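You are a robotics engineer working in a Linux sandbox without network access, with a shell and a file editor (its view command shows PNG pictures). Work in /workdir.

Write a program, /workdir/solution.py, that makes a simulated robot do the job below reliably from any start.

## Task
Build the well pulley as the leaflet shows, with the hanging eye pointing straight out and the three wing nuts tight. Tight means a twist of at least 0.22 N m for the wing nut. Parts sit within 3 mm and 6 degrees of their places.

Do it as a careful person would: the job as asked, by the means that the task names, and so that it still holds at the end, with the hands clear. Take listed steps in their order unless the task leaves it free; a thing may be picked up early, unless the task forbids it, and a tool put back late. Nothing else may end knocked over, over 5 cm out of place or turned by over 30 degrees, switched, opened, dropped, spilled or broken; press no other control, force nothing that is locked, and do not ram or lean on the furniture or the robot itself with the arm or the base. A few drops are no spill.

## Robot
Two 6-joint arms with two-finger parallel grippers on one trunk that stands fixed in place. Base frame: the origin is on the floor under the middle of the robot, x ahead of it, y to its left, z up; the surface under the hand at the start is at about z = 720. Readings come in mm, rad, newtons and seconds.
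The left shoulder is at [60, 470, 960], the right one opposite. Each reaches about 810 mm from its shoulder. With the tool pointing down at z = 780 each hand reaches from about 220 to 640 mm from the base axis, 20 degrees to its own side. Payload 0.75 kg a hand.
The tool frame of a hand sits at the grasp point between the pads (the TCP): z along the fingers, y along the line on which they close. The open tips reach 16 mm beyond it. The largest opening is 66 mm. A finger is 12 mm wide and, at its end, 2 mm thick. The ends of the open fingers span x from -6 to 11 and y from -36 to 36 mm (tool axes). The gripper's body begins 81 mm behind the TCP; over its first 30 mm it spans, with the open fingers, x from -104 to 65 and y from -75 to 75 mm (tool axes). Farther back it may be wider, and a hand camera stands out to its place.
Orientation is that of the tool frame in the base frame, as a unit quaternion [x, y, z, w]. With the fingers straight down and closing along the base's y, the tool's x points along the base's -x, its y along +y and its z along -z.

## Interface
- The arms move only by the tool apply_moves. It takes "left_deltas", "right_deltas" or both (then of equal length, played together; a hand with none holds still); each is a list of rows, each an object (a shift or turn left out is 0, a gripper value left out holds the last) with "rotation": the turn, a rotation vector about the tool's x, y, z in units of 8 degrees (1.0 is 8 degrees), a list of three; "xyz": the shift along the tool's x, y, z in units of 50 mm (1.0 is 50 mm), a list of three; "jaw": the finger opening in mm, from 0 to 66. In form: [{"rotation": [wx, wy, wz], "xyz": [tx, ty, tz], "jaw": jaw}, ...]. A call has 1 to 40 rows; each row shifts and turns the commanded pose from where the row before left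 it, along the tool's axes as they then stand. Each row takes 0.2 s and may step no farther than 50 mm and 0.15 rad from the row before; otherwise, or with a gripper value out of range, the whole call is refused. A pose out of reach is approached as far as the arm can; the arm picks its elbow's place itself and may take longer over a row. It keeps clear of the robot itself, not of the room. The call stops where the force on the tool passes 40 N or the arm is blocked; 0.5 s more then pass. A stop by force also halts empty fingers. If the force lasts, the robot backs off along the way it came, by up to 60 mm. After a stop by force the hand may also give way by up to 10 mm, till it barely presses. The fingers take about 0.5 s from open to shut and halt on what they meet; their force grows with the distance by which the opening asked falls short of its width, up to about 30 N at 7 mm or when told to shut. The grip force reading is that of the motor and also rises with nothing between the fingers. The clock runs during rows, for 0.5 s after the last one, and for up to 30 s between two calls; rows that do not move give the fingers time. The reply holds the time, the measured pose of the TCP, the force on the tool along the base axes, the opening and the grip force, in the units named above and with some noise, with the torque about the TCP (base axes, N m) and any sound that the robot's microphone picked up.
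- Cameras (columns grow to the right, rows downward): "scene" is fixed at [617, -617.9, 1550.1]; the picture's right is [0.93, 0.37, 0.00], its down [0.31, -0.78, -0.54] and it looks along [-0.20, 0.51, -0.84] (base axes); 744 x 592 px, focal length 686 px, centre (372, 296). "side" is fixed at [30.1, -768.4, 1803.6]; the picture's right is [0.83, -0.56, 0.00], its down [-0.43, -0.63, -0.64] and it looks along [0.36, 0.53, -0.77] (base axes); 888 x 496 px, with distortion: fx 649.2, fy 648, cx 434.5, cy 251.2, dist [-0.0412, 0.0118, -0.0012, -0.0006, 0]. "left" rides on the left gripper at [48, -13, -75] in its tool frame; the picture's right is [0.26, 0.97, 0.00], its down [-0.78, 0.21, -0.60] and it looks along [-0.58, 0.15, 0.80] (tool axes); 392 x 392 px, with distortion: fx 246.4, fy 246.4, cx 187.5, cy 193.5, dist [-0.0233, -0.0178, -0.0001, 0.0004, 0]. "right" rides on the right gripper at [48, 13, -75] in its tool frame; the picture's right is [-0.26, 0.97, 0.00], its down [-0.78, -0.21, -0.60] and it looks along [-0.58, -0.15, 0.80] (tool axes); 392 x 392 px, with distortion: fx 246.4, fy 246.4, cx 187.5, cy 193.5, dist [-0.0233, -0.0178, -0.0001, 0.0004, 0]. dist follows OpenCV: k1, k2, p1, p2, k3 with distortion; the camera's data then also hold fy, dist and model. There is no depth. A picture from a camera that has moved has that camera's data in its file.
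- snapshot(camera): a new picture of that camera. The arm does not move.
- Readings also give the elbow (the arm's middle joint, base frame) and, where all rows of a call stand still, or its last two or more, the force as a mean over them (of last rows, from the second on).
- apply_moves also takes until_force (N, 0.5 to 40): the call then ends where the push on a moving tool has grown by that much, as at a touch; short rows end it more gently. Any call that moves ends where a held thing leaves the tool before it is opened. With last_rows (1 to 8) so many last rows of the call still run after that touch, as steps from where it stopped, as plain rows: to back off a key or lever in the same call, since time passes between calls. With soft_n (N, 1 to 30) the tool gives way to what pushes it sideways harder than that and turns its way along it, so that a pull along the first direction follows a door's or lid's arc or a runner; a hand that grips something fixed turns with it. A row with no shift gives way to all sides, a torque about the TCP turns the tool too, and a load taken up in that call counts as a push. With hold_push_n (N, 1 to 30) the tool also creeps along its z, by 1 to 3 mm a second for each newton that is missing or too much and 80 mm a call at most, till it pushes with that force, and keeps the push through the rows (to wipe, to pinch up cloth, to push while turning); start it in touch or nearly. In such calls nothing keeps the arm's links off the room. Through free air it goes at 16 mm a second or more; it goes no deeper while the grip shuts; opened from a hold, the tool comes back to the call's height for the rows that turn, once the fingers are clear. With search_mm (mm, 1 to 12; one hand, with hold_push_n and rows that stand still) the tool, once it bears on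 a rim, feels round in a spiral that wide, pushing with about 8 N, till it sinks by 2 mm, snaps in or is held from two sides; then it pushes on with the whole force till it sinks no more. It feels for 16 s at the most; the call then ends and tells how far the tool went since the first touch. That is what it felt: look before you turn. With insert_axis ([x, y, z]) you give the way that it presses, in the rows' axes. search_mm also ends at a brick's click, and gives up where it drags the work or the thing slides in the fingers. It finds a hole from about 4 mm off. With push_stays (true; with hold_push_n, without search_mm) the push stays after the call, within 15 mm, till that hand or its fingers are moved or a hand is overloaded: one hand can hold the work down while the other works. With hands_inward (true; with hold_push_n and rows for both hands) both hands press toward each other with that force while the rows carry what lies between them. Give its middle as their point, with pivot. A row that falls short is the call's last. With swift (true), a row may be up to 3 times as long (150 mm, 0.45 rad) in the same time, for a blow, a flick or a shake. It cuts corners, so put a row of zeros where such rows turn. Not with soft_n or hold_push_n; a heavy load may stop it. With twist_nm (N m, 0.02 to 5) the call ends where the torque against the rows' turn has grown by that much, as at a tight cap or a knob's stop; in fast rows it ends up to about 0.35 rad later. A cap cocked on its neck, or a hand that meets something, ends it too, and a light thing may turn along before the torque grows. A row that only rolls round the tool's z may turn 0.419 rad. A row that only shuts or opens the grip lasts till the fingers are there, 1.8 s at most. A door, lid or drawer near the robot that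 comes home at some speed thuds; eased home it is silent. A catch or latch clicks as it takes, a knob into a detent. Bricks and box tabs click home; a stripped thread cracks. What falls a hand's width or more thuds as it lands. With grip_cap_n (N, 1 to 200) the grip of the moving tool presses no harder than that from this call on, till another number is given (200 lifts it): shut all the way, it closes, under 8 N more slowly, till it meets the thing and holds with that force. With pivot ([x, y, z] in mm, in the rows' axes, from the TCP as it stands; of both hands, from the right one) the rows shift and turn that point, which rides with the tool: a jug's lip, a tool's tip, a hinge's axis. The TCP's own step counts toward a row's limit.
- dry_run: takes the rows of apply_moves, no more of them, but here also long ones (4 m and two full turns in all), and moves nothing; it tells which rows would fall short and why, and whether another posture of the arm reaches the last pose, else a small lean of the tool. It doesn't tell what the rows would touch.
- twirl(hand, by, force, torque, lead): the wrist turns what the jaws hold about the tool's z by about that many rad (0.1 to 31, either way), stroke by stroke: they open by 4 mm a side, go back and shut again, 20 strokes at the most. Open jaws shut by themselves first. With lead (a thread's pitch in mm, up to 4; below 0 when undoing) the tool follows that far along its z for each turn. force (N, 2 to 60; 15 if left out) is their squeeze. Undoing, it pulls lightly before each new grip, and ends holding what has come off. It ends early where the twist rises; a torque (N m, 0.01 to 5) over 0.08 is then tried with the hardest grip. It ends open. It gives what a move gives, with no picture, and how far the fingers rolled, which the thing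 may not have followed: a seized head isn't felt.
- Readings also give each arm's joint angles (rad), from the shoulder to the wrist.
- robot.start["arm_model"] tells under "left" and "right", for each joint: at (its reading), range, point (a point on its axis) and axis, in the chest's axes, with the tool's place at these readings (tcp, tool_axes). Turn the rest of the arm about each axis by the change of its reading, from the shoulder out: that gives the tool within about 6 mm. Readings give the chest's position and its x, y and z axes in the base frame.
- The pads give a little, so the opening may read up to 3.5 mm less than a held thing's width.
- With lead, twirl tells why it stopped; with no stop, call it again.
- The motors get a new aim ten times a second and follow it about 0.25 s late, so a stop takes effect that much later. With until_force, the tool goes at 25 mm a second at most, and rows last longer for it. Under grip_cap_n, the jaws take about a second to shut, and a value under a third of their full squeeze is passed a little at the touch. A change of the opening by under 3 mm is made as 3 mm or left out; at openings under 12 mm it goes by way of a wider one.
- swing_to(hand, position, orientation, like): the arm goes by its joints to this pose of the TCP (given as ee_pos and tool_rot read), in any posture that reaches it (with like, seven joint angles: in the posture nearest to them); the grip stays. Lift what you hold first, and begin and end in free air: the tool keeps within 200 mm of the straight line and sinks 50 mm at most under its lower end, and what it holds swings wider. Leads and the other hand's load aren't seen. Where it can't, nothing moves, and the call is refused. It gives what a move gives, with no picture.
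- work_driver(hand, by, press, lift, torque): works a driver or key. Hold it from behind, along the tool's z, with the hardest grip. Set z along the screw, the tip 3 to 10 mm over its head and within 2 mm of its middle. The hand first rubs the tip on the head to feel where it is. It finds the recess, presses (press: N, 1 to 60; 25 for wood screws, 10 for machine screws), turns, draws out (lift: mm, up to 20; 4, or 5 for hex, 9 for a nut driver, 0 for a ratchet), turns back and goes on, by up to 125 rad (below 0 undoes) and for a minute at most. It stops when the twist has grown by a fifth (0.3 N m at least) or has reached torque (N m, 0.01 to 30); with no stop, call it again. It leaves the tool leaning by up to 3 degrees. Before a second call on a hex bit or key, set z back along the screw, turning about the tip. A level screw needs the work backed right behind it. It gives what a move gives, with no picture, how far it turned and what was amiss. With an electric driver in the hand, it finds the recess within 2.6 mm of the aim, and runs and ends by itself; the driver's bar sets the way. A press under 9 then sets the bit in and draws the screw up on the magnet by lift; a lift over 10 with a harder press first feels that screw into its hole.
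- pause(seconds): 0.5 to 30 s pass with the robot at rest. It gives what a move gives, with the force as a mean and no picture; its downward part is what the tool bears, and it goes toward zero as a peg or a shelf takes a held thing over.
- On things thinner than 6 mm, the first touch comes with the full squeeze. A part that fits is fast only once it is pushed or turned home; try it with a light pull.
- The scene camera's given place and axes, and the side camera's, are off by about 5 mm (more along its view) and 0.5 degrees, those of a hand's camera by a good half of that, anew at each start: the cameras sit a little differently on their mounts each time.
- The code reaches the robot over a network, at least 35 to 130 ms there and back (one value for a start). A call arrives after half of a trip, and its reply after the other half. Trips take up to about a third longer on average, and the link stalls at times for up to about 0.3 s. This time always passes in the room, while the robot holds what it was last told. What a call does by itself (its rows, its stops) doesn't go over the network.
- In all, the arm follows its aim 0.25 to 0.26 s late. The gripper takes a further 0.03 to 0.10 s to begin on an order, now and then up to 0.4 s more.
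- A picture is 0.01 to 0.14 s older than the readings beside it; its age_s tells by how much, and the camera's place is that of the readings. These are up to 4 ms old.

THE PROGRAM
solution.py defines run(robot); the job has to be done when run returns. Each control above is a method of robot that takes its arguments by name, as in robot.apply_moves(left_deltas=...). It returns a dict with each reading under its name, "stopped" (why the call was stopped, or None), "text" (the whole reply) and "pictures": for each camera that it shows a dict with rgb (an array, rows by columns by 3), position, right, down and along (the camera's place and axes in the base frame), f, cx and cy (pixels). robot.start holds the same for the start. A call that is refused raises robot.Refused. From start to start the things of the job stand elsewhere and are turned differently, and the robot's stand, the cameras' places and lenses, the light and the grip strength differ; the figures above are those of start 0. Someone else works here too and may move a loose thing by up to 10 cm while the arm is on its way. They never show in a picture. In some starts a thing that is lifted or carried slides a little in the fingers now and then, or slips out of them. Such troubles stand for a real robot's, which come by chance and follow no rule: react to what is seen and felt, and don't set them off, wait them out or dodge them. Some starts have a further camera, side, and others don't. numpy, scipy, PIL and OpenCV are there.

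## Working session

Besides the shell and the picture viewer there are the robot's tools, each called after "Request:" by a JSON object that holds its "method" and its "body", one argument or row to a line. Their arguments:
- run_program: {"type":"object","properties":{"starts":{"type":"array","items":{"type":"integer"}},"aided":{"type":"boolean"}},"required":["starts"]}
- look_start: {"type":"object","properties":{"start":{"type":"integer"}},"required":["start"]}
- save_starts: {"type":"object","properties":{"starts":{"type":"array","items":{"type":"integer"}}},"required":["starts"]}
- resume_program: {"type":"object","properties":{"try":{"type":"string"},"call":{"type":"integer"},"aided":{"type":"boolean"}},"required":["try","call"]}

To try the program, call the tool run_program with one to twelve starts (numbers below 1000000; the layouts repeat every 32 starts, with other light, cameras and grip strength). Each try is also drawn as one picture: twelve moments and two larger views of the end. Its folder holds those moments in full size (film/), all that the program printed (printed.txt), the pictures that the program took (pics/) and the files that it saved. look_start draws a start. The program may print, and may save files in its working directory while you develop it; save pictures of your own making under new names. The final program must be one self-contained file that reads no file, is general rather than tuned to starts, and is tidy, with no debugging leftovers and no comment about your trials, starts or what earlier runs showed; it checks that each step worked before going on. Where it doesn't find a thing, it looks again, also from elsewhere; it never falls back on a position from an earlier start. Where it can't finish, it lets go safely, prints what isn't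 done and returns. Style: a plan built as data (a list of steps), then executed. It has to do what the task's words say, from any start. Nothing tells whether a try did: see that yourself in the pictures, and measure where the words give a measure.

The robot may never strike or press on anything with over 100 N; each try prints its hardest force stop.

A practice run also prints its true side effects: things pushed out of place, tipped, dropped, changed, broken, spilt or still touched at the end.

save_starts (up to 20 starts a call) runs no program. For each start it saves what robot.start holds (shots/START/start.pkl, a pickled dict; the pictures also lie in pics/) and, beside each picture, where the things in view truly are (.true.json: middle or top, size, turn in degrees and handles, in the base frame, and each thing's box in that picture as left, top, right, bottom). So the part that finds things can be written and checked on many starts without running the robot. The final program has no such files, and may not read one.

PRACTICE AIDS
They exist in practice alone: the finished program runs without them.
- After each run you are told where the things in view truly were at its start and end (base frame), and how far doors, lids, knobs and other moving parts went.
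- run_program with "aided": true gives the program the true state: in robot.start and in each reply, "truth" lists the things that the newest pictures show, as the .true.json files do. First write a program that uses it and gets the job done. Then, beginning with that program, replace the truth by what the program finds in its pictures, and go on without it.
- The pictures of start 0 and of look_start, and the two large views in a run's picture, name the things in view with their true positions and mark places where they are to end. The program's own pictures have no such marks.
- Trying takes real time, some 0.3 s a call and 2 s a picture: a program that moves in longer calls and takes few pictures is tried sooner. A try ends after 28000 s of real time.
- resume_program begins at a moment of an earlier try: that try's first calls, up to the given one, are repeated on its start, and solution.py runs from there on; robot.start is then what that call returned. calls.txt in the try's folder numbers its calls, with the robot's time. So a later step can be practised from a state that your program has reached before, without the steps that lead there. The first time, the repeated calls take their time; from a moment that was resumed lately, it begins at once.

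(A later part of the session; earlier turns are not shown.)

```bash
cd /workdir; cat src/p5_planning.py
```

```text
# ------------------------------------------------------------------------------------------------------ planning

PAD = vec(3, 0, 11)     # the point of the tool at which things are held
TIP = vec(3, 0, 16)     # and that with which the shut fingers press
SPARE = 13.0            # how much wider than a thing the fingers are opened
SPINS = stack([flat(Z * 0, a) for a in np.arange(24) * 15 * DEG])


class Room:
    """What a hand has to keep clear of: the table and some (shape, pose) pairs; and poses that have served it ill."""

    def __init__(self, pairs, shunned=()):
        self.pairs, self.shunned = pairs, shunned
        self.cloud = np.vstack([Z * 0] + [pose.out(shape.cloud) for shape, pose in pairs])

    CELL, CORNER, CELLS = 2.0, vec(150, -850), (400, 850)

    def _cells(self, points):
        cells = np.rint((points[..., :2] - self.CORNER) / self.CELL).astype(int)
        return tuple(np.clip(cells[..., i], 0, self.CELLS[i] - 1) for i in (0, 1))

    @cached_property
    def relief(self):
        """The height of the room over a grid on the table."""
        relief = np.full(self.CELLS, TABLE)
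        for shape, pose in self.pairs:
            for solid, planes in zip(shape.solids, shape.planes_by_solid):
                window = tuple(slice(cells.min(), cells.max() + 1) for cells in self._cells(pose.out(solid)))
                places = np.moveaxis(np.mgrid[window], 0, -1) * self.CELL + self.CORNER - pose.p[:2]
                normals = planes[:, :3] @ pose.R.T
                upward = normals[:, 2] > 0
                limits = -(places @ normals[:, :2].T + planes[:, 3]) / (normals[:, 2] + np.where(upward, 1e-6, -1e-6))
                top, bottom = limits[..., upward].min(-1), limits[..., ~upward].max(-1)
                relief[window] = np.maximum(relief[window], np.where(top > bottom, top + pose.p[2], 0))
        return relief

    def height(self, points):
        return self.relief[self._cells(points)]

    def misgivings(self, tools):
        return sum(1.5 * np.exp(-((tools.p - pose.p) ** 2).sum(1) / 400 - ((tools.R - pose.R) ** 2).sum((1, 2)) / 0.3)
                   for pose in self.shunned)

    def rough_costs(self, hand, tools, grip, rise):
        """The costs of many poses of a hand that may stay a little higher; infinite also well inside the relief."""
        misgivings, tools = self.misgivings(tools), tools.shifted(Z * rise)
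        costs = pose_costs(hand, tools) + misgivings
        some = np.flatnonzero(np.isfinite(costs))
        fingers = [shape.cloud[::9] + Y * side * grip.openings[1] / 2 for side, shape in FINGERS.items()]
        for probes, least in ((np.vstack(fingers), -4), (BODY.cloud[::4], 3)):
            points = probes @ tools.R[some].transpose(0, 2, 1) + tools.p[some, None]
            fits = (points[..., 2] - self.height(points)).min(1, initial=np.inf) > least
            costs[some[~fits]], some = np.inf, some[fits]
        return costs

    def gap(self, shape, pose, far=30.0):
        """The least distance of a shape from the room, up to far."""
        points, centre = pose.out(shape.cloud), pose.out(shape.centre)
        gap = min(far, points[:, 2].min() - TABLE)
        for other, where in self.pairs:
            near = norm(points - where.out(other.centre), axis=1) < other.radius + gap
            if near.any():
                gap = min(gap, other.distance(where.into(points[near])).min())
        near = (((self.cloud - centre) ** 2).sum(1) < (shape.radius + gap) ** 2) & (self.cloud[:, 2] > points[:, 2].min() - gap)
        return min(gap, shape.distance(pose.into(self.cloud[near])).min()) if near.any() else gap

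    def finger_gap(self, tool, *openings, far=8.0):
        return min(self.gap(shape, tool.shifted(tool.R[:, 1] * side * opening / 2), far)
                   for side, shape in FINGERS.items() for opening in openings)

    def crowding(self, tool, openings):
        """How little room the hand has at a pose: zero for plenty, infinite where it would touch."""
        body = self.gap(BODY, tool, 20)
        if body < 3.5 or self.finger_gap(tool.shifted(Z * 1.5), *openings) < 1:
            return np.inf
        return (20 - body) / 16 + (6 - self.finger_gap(tool.shifted(Z * 5), *openings, far=6)) / 4


@dataclass
class Grip:
    """A way to hold a thing: the tool's pose in the thing's axes, and the width between the fingers."""
    tool: Pose
    width: float
    cost: float = 0.0
    leeway: float = 3.0     # how much higher it still holds

    @property
    def openings(self):
        return self.width, min(self.width + SPARE, 66)


def grips_at(kind, height, width, reach, azimuths=(0,), cost=0.0, leeway=3.0):
    """Grips across a thing's axis, swung about the closing line by up to reach degrees from straight above."""
    own = Room([(SHAPES[kind], flat(Z * 1000))])
    turns = [hand_axes((azimuth + 90) * DEG, swing_by * DEG) for azimuth in azimuths for swing_by in range(-reach, reach + 1, 6)]
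    grips = [Grip(Pose(Z * height - R @ PAD, R), width, cost, leeway) for R in turns]
    return [grip for grip in grips if own.finger_gap(grip.tool.shifted(Z * 1000), width + 4, far=1) > 0.3]


def grips_by_ends(length, azimuths=(0,), sides=(1,), cost=1.0):
    """Grips along a thing's axis."""
    turns = [rot(Z * azimuth * DEG) @ np.array([side * X, side * Z, -Y]).T for azimuth in azimuths for side in sides]
    return [Grip(Pose(Z * length / 2 - R @ PAD, R), length, cost) for R in turns]


def likes(kind):
    """The motions that leave a thing of this kind looking as it did."""
    flip = Pose(Z * SHAPES[kind].corners[:, 2].max(), rot(X * np.pi))
    spins = SPINS[::{"eye": 24, "studded strap": 24, "nut": 12, "drilled strap": 12, "wheel": 6}.get(kind, 1)]
    if kind in ("nut", "studded strap"):
        return spins
    flipped = flip @ spins
    return Pose(np.vstack([spins.p, flipped.p]), np.vstack([spins.R, flipped.R]))


ROUND_ABOUT = range(0, 360, 30)
GRIPS = {
    "studded strap": grips_at("studded strap", 38, 8, 42, ROUND_ABOUT),
    "drilled strap": grips_at("drilled strap", 2.5, 44, 48, (90,)),
    "washer": grips_at("washer", 2.5, 28, 48),
    "bush": grips_at("bush", 19.5, 16, 90) + grips_by_ends(27),
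    "sleeve": grips_at("sleeve", 27, 16, 90) + grips_at("sleeve", 17.5, 16, 90, cost=1.0) + grips_by_ends(35),
    "wheel": grips_at("wheel", 23, 30, 42, range(0, 90, 15)),
    "eye": grips_at("eye", 28.5, 21, 60, ROUND_ABOUT),
    "nut": (grips_at("nut", 14, 39, 180, leeway=4.5) + grips_at("nut", 10, 39, 150, cost=2.0)
            + grips_at("nut", 7, 15, 48, (90,), cost=1.5) + grips_by_ends(9.5, range(-24, 25, 12), (1, -1), 2.0)),
}


@dataclass
class Reach:
    """A pose of a thing that a hand can serve: which one of those offered, how far above it, and the cost."""
    cost: float
    index: int
    rise: float


def cheapest(costs, judge, limit=np.inf, patience=25):
    """The best of some candidates with these least costs; judge(index) gives the further cost and the rise."""
    best = None
    for index in np.argsort(costs)[:patience]:
        if not costs[index] < limit:
            break
        further, rise = judge(index)
        if costs[index] + further < limit:
            best = Reach(costs[index] + further, index, rise)
            limit = best.cost - 0.05
    return best


def pose_costs(hand, tools):
    """The cost of each pose, as far as the arm alone tells it; the closing line should lie level."""
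    lean = np.abs(tools.R[:, 2, 1])
    return (np.maximum(hand.strain(tools), hand.strain(tools.shifted(Z * 25)))
            + np.where((lean < 0.65) & (tools.axis[:, 2] < -0.45), (lean / 0.3) ** 2, np.inf))


def least_tilts(hand, points):
    """How far the fingers have to point away from the shoulder for their tips to reach each point."""
    tilts, length = np.arange(0, 61, 1) * DEG, hand.palm + 16
    offsets = (points - hand.shoulder)[..., None, :]
    wrists = np.hypot(norm(offsets[..., :2], axis=-1) - length * np.sin(tilts), offsets[..., 2] + length * np.cos(tilts))
    reach = np.abs(hand.upper + hand.fore * np.exp(1j * np.maximum(0.66 - 0.55 * tilts, 0.46)))
    return tilts[np.minimum((np.minimum.accumulate(wrists - reach, -1) > 0).sum(-1), len(tilts) - 1)]


def upright_tool(hand, place, yaw, point, roll):
    """The most upright pose with a point of the tool at a place and its x along yaw or against it.

    Of the two, it is the one at which the wrist is nearer to a roll.
    """
    lean = rot(cross(level(heading(place - hand.shoulder)), Z) * least_tilts(hand, place))
    tools = [Pose(place - R @ point, R) for R in (lean @ hand_axes(yaw), lean @ hand_axes(yaw + np.pi))]
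    return min(tools, key=lambda tool: abs(hand.solve(tool)[5] - roll))


def plan_taking(hand, room, grip, poses, limit=np.inf):
    """At which of a thing's like poses a grip takes it best. Close over a surface, the fingers stay a little higher."""
    tools = poses @ grip.tool

    def judge(index):
        rise = np.clip(0.3 - room.finger_gap(tools[index], *grip.openings, far=1), 0, grip.leeway)
        return rise / 4 + room.crowding(tools[index].shifted(Z * rise), grip.openings), rise

    return cheapest(room.rough_costs(hand, tools, grip, 2), judge, limit)


@dataclass
class Goals:
    """Poses in which a thing may be left, with their costs, and how far above them it may be let go."""
    poses: Pose
    costs: np.ndarray
    fall: float = 0.0


def plan_leaving(hand, room, grip, goals, limit=np.inf):
    """In which of the goals a grip leaves a thing best, and how far above it the fingers have to open."""
    tools = goals.poses @ grip.tool

    def judge(index):
        rises = np.r_[0:min(goals.fall, 5):1.5, 6:goals.fall:4, goals.fall]
        best = room.crowding(tools[index].shifted(Z * goals.fall), grip.openings) + goals.fall / 20, goals.fall
        for rise in rises[:-1]:
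            tool = tools[index].shifted(Z * rise)
            if np.isfinite(best[0]) and rise / 20 < best[0] and np.isfinite(hand.strain(tool)):
                best = min(best, (room.crowding(tool, grip.openings) + rise / 20, rise))
        return best

    return cheapest(room.rough_costs(hand, tools, grip, goals.fall) + goals.costs, judge, limit)


@dataclass
class Transfer:
    """How a hand can take a thing to one of some goals; its grip holds for the thing's pose as it is tracked."""
    cost: float
    hand: Hand
    like: Pose
    grip: Grip
    rise: float


def plan_transfer(hands, room, kind, pose, goals, limit):
    """The best way to take a thing from a pose to a goal with one grip, or None."""
    alike = likes(kind)
    poses = pose @ alike
    options = [(grip.cost + pose_costs(hand, poses @ grip.tool).min(), hand, grip) for hand in hands for grip in GRIPS[kind]]
    best = None
    for least, hand, grip in sorted(options, key=lambda option: option[0]):
        if least >= limit:
            break
        least_leave = (pose_costs(hand, goals.poses.shifted(Z * goals.fall) @ grip.tool) + goals.costs).min(initial=np.inf)
        take = least + least_leave < limit and plan_taking(hand, room, grip, poses, limit - grip.cost - least_leave)
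        leave = take and plan_leaving(hand, room, grip, goals, limit - grip.cost - take.cost)
        if leave:
            best = Transfer(grip.cost + take.cost + leave.cost, hand, alike[take.index], grip, take.rise)
            limit = best.cost - 0.05
    return best


def onward_costs(hands, room, kind, poses, goals):
    """For many poses of a thing that lies on its side, about what it costs at least to take it on from there to some goals."""
    alike, costs = likes(kind), np.full(len(poses.p), np.inf)
    alike = alike[np.abs(alike.R[:, 0, 0]) > 0.99]
    for hand in hands:
        for grip in GRIPS[kind]:
            leave = grip.cost + (room.rough_costs(hand, goals.poses @ grip.tool, grip, goals.fall) + goals.costs).min(initial=np.inf)
            for like in alike if np.isfinite(leave) else ():
                some = np.flatnonzero(costs > leave)
                costs[some] = np.minimum(costs[some], leave + room.rough_costs(hand, poses[some] @ like @ grip.tool, grip, 2))
    return costs


def free_spots(room, grounds, radius):
    """Points with level, free ground about them, on some grounds that are given by a top corner and a pose."""
    around = np.array([Z * 0] + [level(a) * r for r in np.arange(radius + 6, 0, -4) for a in np.arange(0, 6.28, 4 / r)])
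    under = np.array([level(a) * 17 for a in np.arange(8) * np.pi / 4])
    spots = []
    for (x, y, z), pose in grounds:
        for spot in pose.out(np.array([(a, b, z) for a in np.arange(20 - x, x, 20) for b in np.arange(20 - y, y, 20)])):
            if room.height(spot + around).max() < spot[2] + 1.5 and room.height(spot + under).min() > spot[2] - 1.5:
                spots.append(spot)
    return np.array(spots).reshape(-1, 3)


def goals_at(spots, kind, tilts):
    """The poses of a thing on spots, turned any way and tilted about its x; tilts maps degrees to costs."""
    shape = SHAPES[kind]
    R = np.vstack([SPINS.R @ rot(X * tilt * DEG) for tilt in tilts])
    offsets = -R @ shape.centre - np.outer((R[:, 2] @ (shape.corners - shape.centre).T).min(1), Z)
    poses = Pose((spots[:, None] + offsets).reshape(-1, 3), np.tile(R, (len(spots), 1, 1)))
    return Goals(poses, np.tile(np.repeat(vec(*tilts.values()), len(SPINS.p)), len(spots)), 1.5)


OUTLOOKS = np.array([hand_axes(yaw * DEG, tilt * DEG) for yaw in range(0, 360, 20) for tilt in (-30, -15, 0, 15)])


def plan_look(hands, room, point, distance, sights):
    """A hand and a pose from which it sees a point, as far as can be from some earlier lines of sight."""
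    def option(hand):
        sight = OUTLOOKS @ hand.mount.R @ unit(vec(0, -0.2, 1))
        tools = Pose(point - sight * distance - OUTLOOKS @ hand.mount.p, OUTLOOKS)
        alike = sum(np.exp(-((sight - earlier) ** 2).sum(1) / 0.25) for earlier in sights)
        effort = np.abs((hand.inverse(tools) - hand.q) * vec(1, 1, 1, 0.3, 0.3, 0.15)).max(1)

        def judge(index):
            eye, tool = point - sight[index] * distance, tools[index]
            blocked = sum(shape.hides(pose.into(point[None]), pose.into(eye), 4)[0] for shape, pose in room.pairs)
            cramped = room.gap(BODY, tool) < 20 or room.finger_gap(tool, 66, far=20) < 15
            return np.inf if cramped else 3.0 * blocked, 0

        reach = cheapest(hand.strain(tools) + room.misgivings(tools) + 3 * alike + 0.5 * effort, judge, patience=60)
        return (reach.cost, hand, tools[reach.index], sight[reach.index]) if reach else (np.inf, None, None, None)

    return min(map(option, hands), key=lambda found: found[0])[1:]


def plan_way(hand, room, goal, load=None, clearance=22, pace=26):
    """A path of the joints to goal that arches over the room. The load is the held (shape, pose in the tool)."""
    def gap(q):
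        tool = hand.true(q)
        gaps = [room.gap(BODY, tool), room.finger_gap(tool, hand.width, far=30)]
        return min(gaps + [room.gap(load[0], tool @ load[1])] if load else gaps)

    def path(arch, shares):
        height = np.clip(np.minimum(shares, 1 - shares) / 0.25, 0, 1) * (arch > 0)
        along = shares if arch == 0 else np.clip((shares - 0.1) / 0.8, 0, 1)
        return hand.q + np.outer(along, goal - hand.q) - np.outer(np.sin(height * np.pi / 2), vec(0, arch, 0, 0, 0, 0))

    length = np.abs((goal - hand.q) * vec(550, 550, 450, 220, 220, 190)).max()
    ends, best = (gap(hand.q), gap(goal)), None
    for arch in (0, 0.03, 0.07, 0.15, 0.25, 0.4, 0.6):
        steps = (length + 1100 * arch) / pace
        shares = np.linspace(0, 1, int(steps * 1.3) + 3)[1:-1]
        from_ends = steps * pace / 3 * np.c_[shares, 1 - shares]
        needed = np.minimum(clearance, (np.array(ends) - 2 + from_ends / 2).min(1))
        lack = max(need - gap(q) for need, q in zip(needed, path(arch, shares)))
        if best is None or lack < best[0] - 2:
            best = lack, path(arch, eased(steps))
        if lack <= 0:
            break
    if best[0] > 16:
        raise Trouble(f"the {hand.name} hand finds no free way")
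    return best[1]
```

```bash
cd /workdir; cat src/p1_geometry.py | sed -n 150,303p; awk '/Done: tighten the nut over the eye/{f=1} f' runs/028_start168/log.txt | grep -v "lowered left -\?0\.[0-6]" | cut -c1-200
```

```text
    a = np.arange(sides) * 2 * np.pi / sides
    grow = 2 / (1 + np.cos(np.pi / sides))
    return np.vstack([np.c_[at[0] + grow * r * np.cos(a), at[1] + grow * r * np.sin(a), np.full(sides, z)]
                      for r, z in profile])


def rod(a, b, radius, sides=8):
    a, b = vec(*a), vec(*b)
    return Pose(a, swing(Z, unit(b - a))).out(lathe([(radius, 0), (radius, norm(b - a))], sides=sides))


def circle(centre, radius, step=1.5):
    """Points and tangents along a level circle."""
    a = np.linspace(0, 2 * np.pi, max(14, int(2 * np.pi * radius / step)), endpoint=False)
    return (vec(*centre) + radius * np.c_[np.cos(a), np.sin(a), 0 * a], np.c_[-np.sin(a), np.cos(a), 0 * a])


def line(a, b, step=1.5):
    a, b = vec(*a), vec(*b)
    n = max(1, int(norm(b - a) / step))
    return a + np.outer((np.arange(n) + 0.5) / n, b - a), np.tile(unit(b - a), (n, 1))


class Shape:
    """A rigid shape: convex solids, round holes (centre, radius, facing) and round wires (curve, radius).

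    `fillers` are further solids that hide and collide but have no outline of their own; `hollows` are solids
    that have an outline but hide nothing.
    """

    def __init__(self, solids, holes=(), wires=(), fillers=(), hollows=(), step=1.5, creases=True):
        self.corners = np.vstack([*solids, *fillers, *hollows])
        self.centre = (self.corners.max(0) + self.corners.min(0)) / 2
        self.radius = norm(self.corners - self.centre, axis=1).max()
        self.solids = [*solids, *fillers]
        planes = [np.unique(ConvexHull(solid).equations.round(4), axis=0) for solid in self.solids]
        self.planes, self.planes_by_solid = np.vstack(planes), planes
        self.first_plane = np.cumsum([0] + [len(p) for p in planes[:-1]])
        rows = [row for solid in (*solids, *hollows) for row in self._edges(solid, step)]
        for centre, radius, facing in holes:
            points, tangents = circle(centre, radius, min(step, 1.5))
            rows += [(p, t, Z * facing, Z * 0, 2 * np.pi * radius / len(points)) for p, t in zip(points, tangents)]
        self.points, self.tangents, self.face_a, self.face_b, self.lengths = map(np.array, zip(*rows))
        self.rim = ~self.face_b.any(1)
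        self.crease = ((self.face_a * self.face_b).sum(1) < 0.6) & creases
        self.wires = wires
        cloud = np.vstack([self.corners, *([row[0] for row in self._edges(solid, 2 * step)] for solid in self.solids)])
        self.cloud = cloud[np.unique(np.rint(cloud / min(2 * step, 5)), axis=0, return_index=True)[1]]

    @staticmethod
    def _edges(solid, step):
        hull = ConvexHull(solid)
        for i, triangle in enumerate(hull.simplices):
            for k, j in enumerate(hull.neighbors[i]):
                a, b = hull.equations[i, :3], hull.equations[j, :3]
                if j > i and a @ b < 0.99999:
                    ends = solid[np.delete(triangle, k)]
                    points, tangents = line(*ends, step)
                    yield from ((p, t, a, b, norm(ends[1] - ends[0]) / len(points)) for p, t in zip(points, tangents))

    def distance(self, points):
        """About how far points lie outside the shape; below zero inside."""
        heights = points @ self.planes[:, :3].T + self.planes[:, 3]
        return np.maximum.reduceat(heights, self.first_plane, axis=1).min(1)

    def hides(self, points, eye, grow=-0.15):
        """Which points the shape hides from an eye."""
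        hidden = np.zeros(len(points), bool)
        way = eye - points
        along = np.clip(((self.centre - points) * way).sum(1) / (way * way).sum(1), 0, 1)
        near = norm(points + way * along[:, None] - self.centre, axis=1) < self.radius + max(grow, 0)
        if near.any():
            heights = points[near] @ self.planes[:, :3].T + self.planes[:, 3] - grow
            slopes = way[near] @ self.planes[:, :3].T
            meets = -heights / np.where(slopes == 0, 1e-9, slopes)
            enters = np.maximum.reduceat(np.where(slopes < 0, meets, 0), self.first_plane, axis=1)
            leaves = np.minimum.reduceat(np.where(slopes >= 0, meets, 1), self.first_plane, axis=1)
            hidden[near] = (np.maximum(enters, 0) < np.minimum(leaves, 1)).any(1)
        return hidden

    def outline(self, eye):
        """The edges that an eye sees: points, tangents, outward directions (zero on creases) and lengths."""
        sight = eye - self.points
        a, b = (sight * self.face_a).sum(1) > 0, (sight * self.face_b).sum(1) > 0
        i = np.flatnonzero(np.where(self.rim, a, (a != b) | (a & self.crease)))
        outward = (self.face_a[i] + self.face_b[i]) * ((a != b) & ~self.rim)[i, None]
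        parts = [(self.points[i], self.tangents[i], outward, self.lengths[i])]
        for (points, tangents), radius in self.wires:
            side = unit(cross(tangents, eye - points))
            lengths = np.full(len(points), norm(points[1] - points[0]))
            parts += [(points + s * radius * side, tangents, s * side, lengths) for s in (-1, 1)]
        parts = [np.concatenate(column) for column in zip(*parts)]
        seen = ~self.hides(parts[0], eye, -0.4 if self.wires else -0.15)
        return [column[seen] for column in parts]


# ------------------------------------------------------------------------------------------------------- the kit

PITCH = 75.0          # from stud to stud
STUD_TOP = 55.0       # heights over the foot of the studded strap
PLATE = 4.0
EYE_REACH = 43.3      # from the axis of the eye's tube to the middle of its ring
WING = [(6.0, 2.0), (11.0, 2.0), (19.7, 10.9), (19.9, 17.2), (17.5, 19.9), (12.3, 19.9), (6.3, 9.0)]


def tube(radius, length, bore):
    return Shape([lathe([(radius, 0), (radius, length)])], [((0, 0, length), bore, 1), ((0, 0, 0), bore, -1)])


def ring_of_rods(centre, radius, thickness, count):
    corners = [vec(*centre) + radius * level(a) for a in np.linspace(0, 2 * np.pi, count + 1)]
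    return [rod(a, b, thickness, 6) for a, b in zip(corners, corners[1:])]


def wheel_shape():
    ends = np.linspace(0, 2 * np.pi, 17)
    rim = [np.array([r * level(a) + Z * z for r in (45.9, 56) for a in pair for z in (4, 22)])
           for pair in zip(ends, ends[1:])]
    spokes = [(level(a) * 16 + Z * 13, level(a) * 44 + Z * 13) for a in (np.arange(4) + 0.5) * np.pi / 2]
    holes = [((0, 0, 13 + facing * half), r, facing) for facing in (1, -1) for r, half in ((8.2, 13), (45, 9.1))]
    return Shape([lathe([(15, 0), (15, 26)])], holes, [(line(a, b, 3), 3.3) for a, b in spokes],
                 rim + [rod(a, b, 3.1, 6) for a, b in spokes], [lathe([(56, 4), (56, 22.2)], sides=48)], step=3)


def peg(x, y, radius, top):
    return lathe([(radius, 9), (radius, top)], (x, y), 10)


SHAPES = {
    "mat": Shape([box((270, 160, 5), (0, 0, 2.5))], step=6, creases=False),
    "parts board": Shape([box((180, 210, 9), (0, 0, 4.5))], step=5, fillers=[
        *(peg(x, -72, 3, 15) for x in (-58, 0, 58)), peg(-58, -5, 3.2, 25), peg(-58, 65, 3.2, 25), peg(0, 65, 3.2, 25),
        *(solid for x in (0, 58) for solid in (box((9, 36, 8), (x, -5, 13)), peg(x, -5, 3.2, 20.5)))]),
    "wheel board": Shape([box((220, 210, 9), (0, 0, 4.5))], step=5, fillers=[
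        peg(45, 0, 5, 19), *(box((56, 8, 8), (-70, y, 13)) for y in (-50, 50))]),
    "leaflet": Shape([np.array([(x, y, z) for x in (-211, 211) for y, z in ((0, 0), (155, 268), (197, 0))])], step=8),
    "stand": Shape([box((200, 1300, 120), (95, 0, 60))], step=10),
    "clutter": Shape([np.array([(x, y, z) for x in (-300, 300) for y, z in ((0, 0), (60, 150), (300, 150), (300, 0))])],
                     step=10),
    "studded strap": Shape([box((180, 44, PLATE), (0, 0, PLATE / 2))] + [
        lathe([(4, PLATE), (4, STUD_TOP - 1.3), (3.1, STUD_TOP)], (x, 0), 16) for x in (-PITCH, 0, PITCH)], step=2),
    "drilled strap": Shape([box((180, 44, PLATE), (0, 0, PLATE / 2))], [
        ((x, 0, z), 5, facing) for x in (-PITCH, 0, PITCH) for z, facing in ((PLATE, 1), (0, -1))], step=2),
    "washer": tube(14, 4, 4.6),
    "bush": tube(7.9, 27, 4.6),
    "sleeve": tube(8, 35, 4.8),
    "wheel": wheel_shape(),
    "eye": Shape([lathe([(10.4, 0), (10.4, 35)])], [((0, 0, 35), 4.8, 1), ((0, 0, 0), 4.8, -1)],
                 [(circle((EYE_REACH, 0, 17.5), 18, 2.5), 3.8), (line((11, 0, 17.5), (21, 0, 17.5), 2), 4.8)],
                 ring_of_rods((EYE_REACH, 0, 17.5), 18, 3.3, 12) + [rod((9, 0, 17.5), (24, 0, 17.5), 4.5)]),
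    "nut": Shape([lathe([(8, 0), (7, 9)])] + [
        np.array([(s * x, y, z) for x, z in WING for y in (-1.6, 1.6)]) for s in (-1, 1)],
        [((0, 0, 9), 4.1, 1), ((0, 0, 0), 4.1, -1)]),
}
[1659|322] Done: tighten the nut over the eye. t2693 cpu170
[1680|325]   wrench tilt 10 99/-0.00/3/10
[1680|325] TROUBLE  the fingers shut to 10.0 mm on the nut's hub t2727 cpu171
[1680|325]  recover
[1743|331]   nut [ 0.5 -0.  43.4] y-60 t0.3 s0.38 TRUE[500  40 778] y-12 t0  base y-114
[1743|331]   wrench tilt 11 95/-0.01/0/14 95/0.04/2/14 95/-0.06/3/14 95/0.06/4/14 95/0.05/10/14 95/0.08/12/14 95/0.17/11/14 95/0.15/17/14 95/0.19/17/14 95/0.18/22/14 91/0.24/26/14 87/0.23/27/14 83/0.0
[1744|332]  measure True [ 0.1  0.2 43.5] y-65 t0.0 s0.39 TRUE[500  40 778] y-12 t0
[1762|335]   roll 23 q5 0.37 T-0.00 w22.9 stopped in row 12 (left hand): the torque grew by the amount asked; the commanded pose is now the measured one
[1764|336]   nut [ 0.2  0.1 43.3] y-95 t0.2 s0.30 TRUE[502  41 778] y-16 t0 q5 0.37 T-0.00 w22.9 s base y-119
[1812|340]   nut [ 0.2  0.1 43.3] y-135 t0.3 s0.59 TRUE[498  46 778] y-66 t0  base y-118
[1812|340]   wrench tilt 9 -3/0.04/8/15 -3/-0.00/0/15 -3/0.06/5/15 -3/0.08/3/15 -3/0.04/7/15 -3/0.08/10/15 -3/0.09/12/15 -3/0.17/15/15 -3/0.12/18/15 -3/0.12/19/15 -6/0.11/26/15 -10/0.18/27/14 -13/0.18
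[1813|341]  measure True [-0.1  0.2 43.3] y-135 t0.1 s0.57 TRUE[498  46 778] y-66 t0
[1861|345]   nut [ 0.1  0.3 43.4] y-163 t0.2 s0.33 TRUE[492  48 778] y-90 t0  base y-130
[1861|345]   wrench tilt 7 -42/-0.03/0/14 -42/0.01/-0/14 -42/-0.06/3/14 -42/-0.01/4/14 -41/0.02/3/14 -41/0.05/9/14 -41/0.04/10/14 -41/0.07/16/14 -41/0.01/20/14 -41/0.05/20/14 -45/0.09/25/14 -48/0.20/2
[1862|346]  measure True [ 0.3  0.1 45.1] y-139 t0.1 s0.79 TRUE[492  48 778] y-90 t0
[1904|350]   nut [ 0.4 -0.1 45. ] y-164 t0.1 s0.40 TRUE[485  49 781] y-110 t4  base y-135
[1904|350]   wrench tilt 6 -59/-0.06/11/14 -59/-0.08/0/14 -59/-0.13/3/14 -59/-0.12/9/14 -59/-0.11/10/14 -59/-0.05/11/14 -59/-0.06/14/14 -59/-0.07/17/14 -59/-0.06/17/14 -59/-0.14/24/14 -63/0.00/27/14 -
[1905|351]  measure True [ 0.  -0.2 45. ] y-168 t0.0 s0.34 TRUE[485  49 781] y-110 t4
[1909|353]  measure False [ 0.2 -0.1 44.8] y-158 t0.0 s0.38 TRUE[485  49 781] y-110 t4
[1950|357]   nut [ 0.2 -0.  44.8] y177 t0.3 s0.43 TRUE[480  52 780] y-117 t3  base y-140
[1950|357]   wrench tilt 5 97/-0.10/-0/14 97/-0.16/-0/14 97/-0.09/-1/14 97/-0.03/4/14 97/-0.01/6/14 97/0.05/8/14 98/0.16/10/14 98/0.06/15/14 98/0.08/20/14 98/0.07/23/14 95/0.29/26/14 92/0.39/21/14 88/
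[1951|358]  measure True [ 0.6 -0.2 44.6] y-157 t0.1 s0.81 TRUE[480  52 780] y-117 t3
[1951|358] Done: tighten the nut over the sleeve. t3052 cpu181
[1992|362]   nut [ 0.1 -0.1 43.6] y-62 t0.2 s0.44 TRUE[418  11 777] y167 t3  base y-149
[1992|362]   wrench tilt 2 44/-0.03/7/14 44/-0.04/-1/14 44/-0.04/5/14 44/-0.01/3/14 44/-0.09/5/14 44/-0.07/12/14 44/0.03/11/14 44/-0.05/15/14 44/-0.05/16/14 44/-0.03/20/14 41/0.09/22/14 38/0.15/24/14 
[1993|363]  measure True [ 0.4  0.2 43.6] y-48 t0.0 s0.56 TRUE[418  11 777] y167 t3
[2049|367]   refit studded strap s0.28
[2049|367]   nut [ 0.5  0.2 43.4] y-86 t0.3 s0.67 TRUE[412  24 777] y129 t3  base y-151
[2049|367]   wrench tilt 1 20/-0.00/-0/14 20/-0.00/-0/14 20/-0.05/1/14 20/0.03/3/14 20/0.02/9/14 20/-0.01/8/14 20/-0.01/14/14 20/0.00/11/14 20/0.02/18/14 20/-0.04/20/14 17/0.07/24/14 13/0.21/26/14 11/
[2049|367] TROUBLE  the pulley is not where it was seen t3166 cpu185
[2049|367]  recover
[2053|369]   refit studded strap s0.31
[2053|369]  look_over
[2118|378]   refit studded strap s0.26
[2118|378]   nut [ 0.5  0.2 43.4] y-122 t0.3 s0.70 TRUE[416  29 777] y59 t3  base y-179
[2118|378]   wrench tilt 1 -49/0.04/1/14 -49/0.04/4/14 -49/-0.01/1/14 -49/0.04/6/14 -49/0.00/3/14 -49/-0.04/10/14 -49/0.01/18/14 -49/-0.02/15/14 -49/-0.02/18/14 -49/-0.01/21/14 -52/0.12/21/14 -56/0.13
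[2118|378] TROUBLE  the pulley is not where it was seen t3272 cpu192
[2118|378]  recover
[2123|380]   refit studded strap s0.27
[2123|380]  look_over
[2143|387]   lowered left 18.2 F12
[2143|387]   wrench tilt 0 
[2143|387] TROUBLE  the fingers met something on their way to the nut t3352 cpu198
[2143|387]  recover
[2163|391]   lowered left 18.0 F15
[2163|391]   wrench tilt 1 
[2163|391] TROUBLE  the fingers met something on their way to the nut t3405 cpu199
[2163|391]  recover
[2181|395]   lowered left 18.1 F11
[2181|395]   wrench tilt 0 
[2181|395] TROUBLE  the fingers met something on their way to the nut t3455 cpu200
[2181|395]  recover
[2196|399]   lowered left 18.1 F15
[2196|399]   wrench tilt 0 
[2196|399] TROUBLE  the fingers met something on their way to the nut t3503 cpu201
[2196|399]  recover
[2214|403]   lowered left 18.2 F6
[2214|403]   wrench tilt 1 
[2214|403] TROUBLE  the fingers met something on their way to the nut t3554 cpu202
[2214|403]  recover
[2216|403] Not done: try the nut over the wheel again; try the nut over the eye again; try the nut over the sleeve again; check the pulley. t3565 cpu202
```

View /workdir/runs/028_start171/film.png

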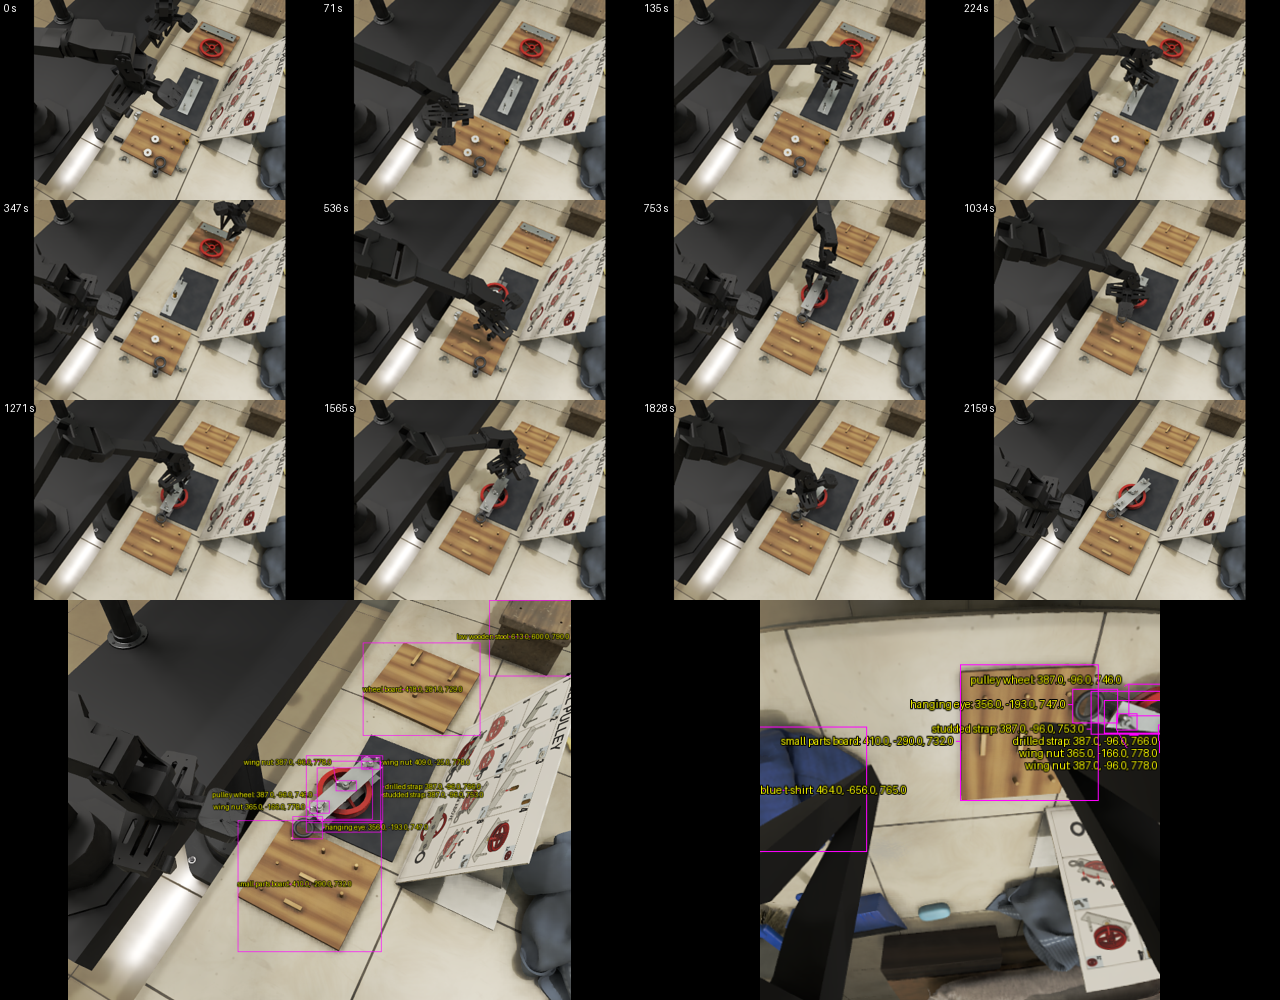

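```bash
cd /workdir; ls tmp/*.png pics | head -50; ls exp dev
```

```text
tmp/a.png
tmp/b.png
tmp/leaf.png
tmp/m0.png
tmp/m1.png
tmp/m2.png
tmp/m3.png
tmp/m4.png
tmp/t133.png
tmp/t138.png
tmp/t153.png

pics:
dev:
an1.py
build.py
cal1.py
e1.py
e2.py
e3.py
ed1.py
ed10.py
ed2.py
ed3.py
ed4.py
ed5.py
ed6.py
ed7.py
ed8.py
ed9.py
f1.py
f2.py
f3.py
f4.py
fit0.py
harness.py
joints.py
kin.py
lib.py
mk.sh
offline.py
ortho0.py
q.py
q2.py
q20.py
q21.py
q22.py
q23.py
q24.py
q25.py
q26.py
q27.py
q28.py
q29.py
q3.py
q30.py
q31.py
q32.py
q33.py
q34.py
q35.py
q36.py
q37.py
q38.py
q39.py
q4.py
q40.py
q41.py
q42.py
q43.py
q44.py
q45.py
q5.py
q6.py
q7.py
q8.py
r39.sh
ramp.py
rv.py
shapefit.py
sub.py
t.py
t1.py
vis0.py

exp:
e1.py
e10.py
e11.py
e2.py
e3.py
e4.py
e5.py
e6.py
e7.py
e8.py
e9.py
full.py
shake.py
strip.py
torque.py
```

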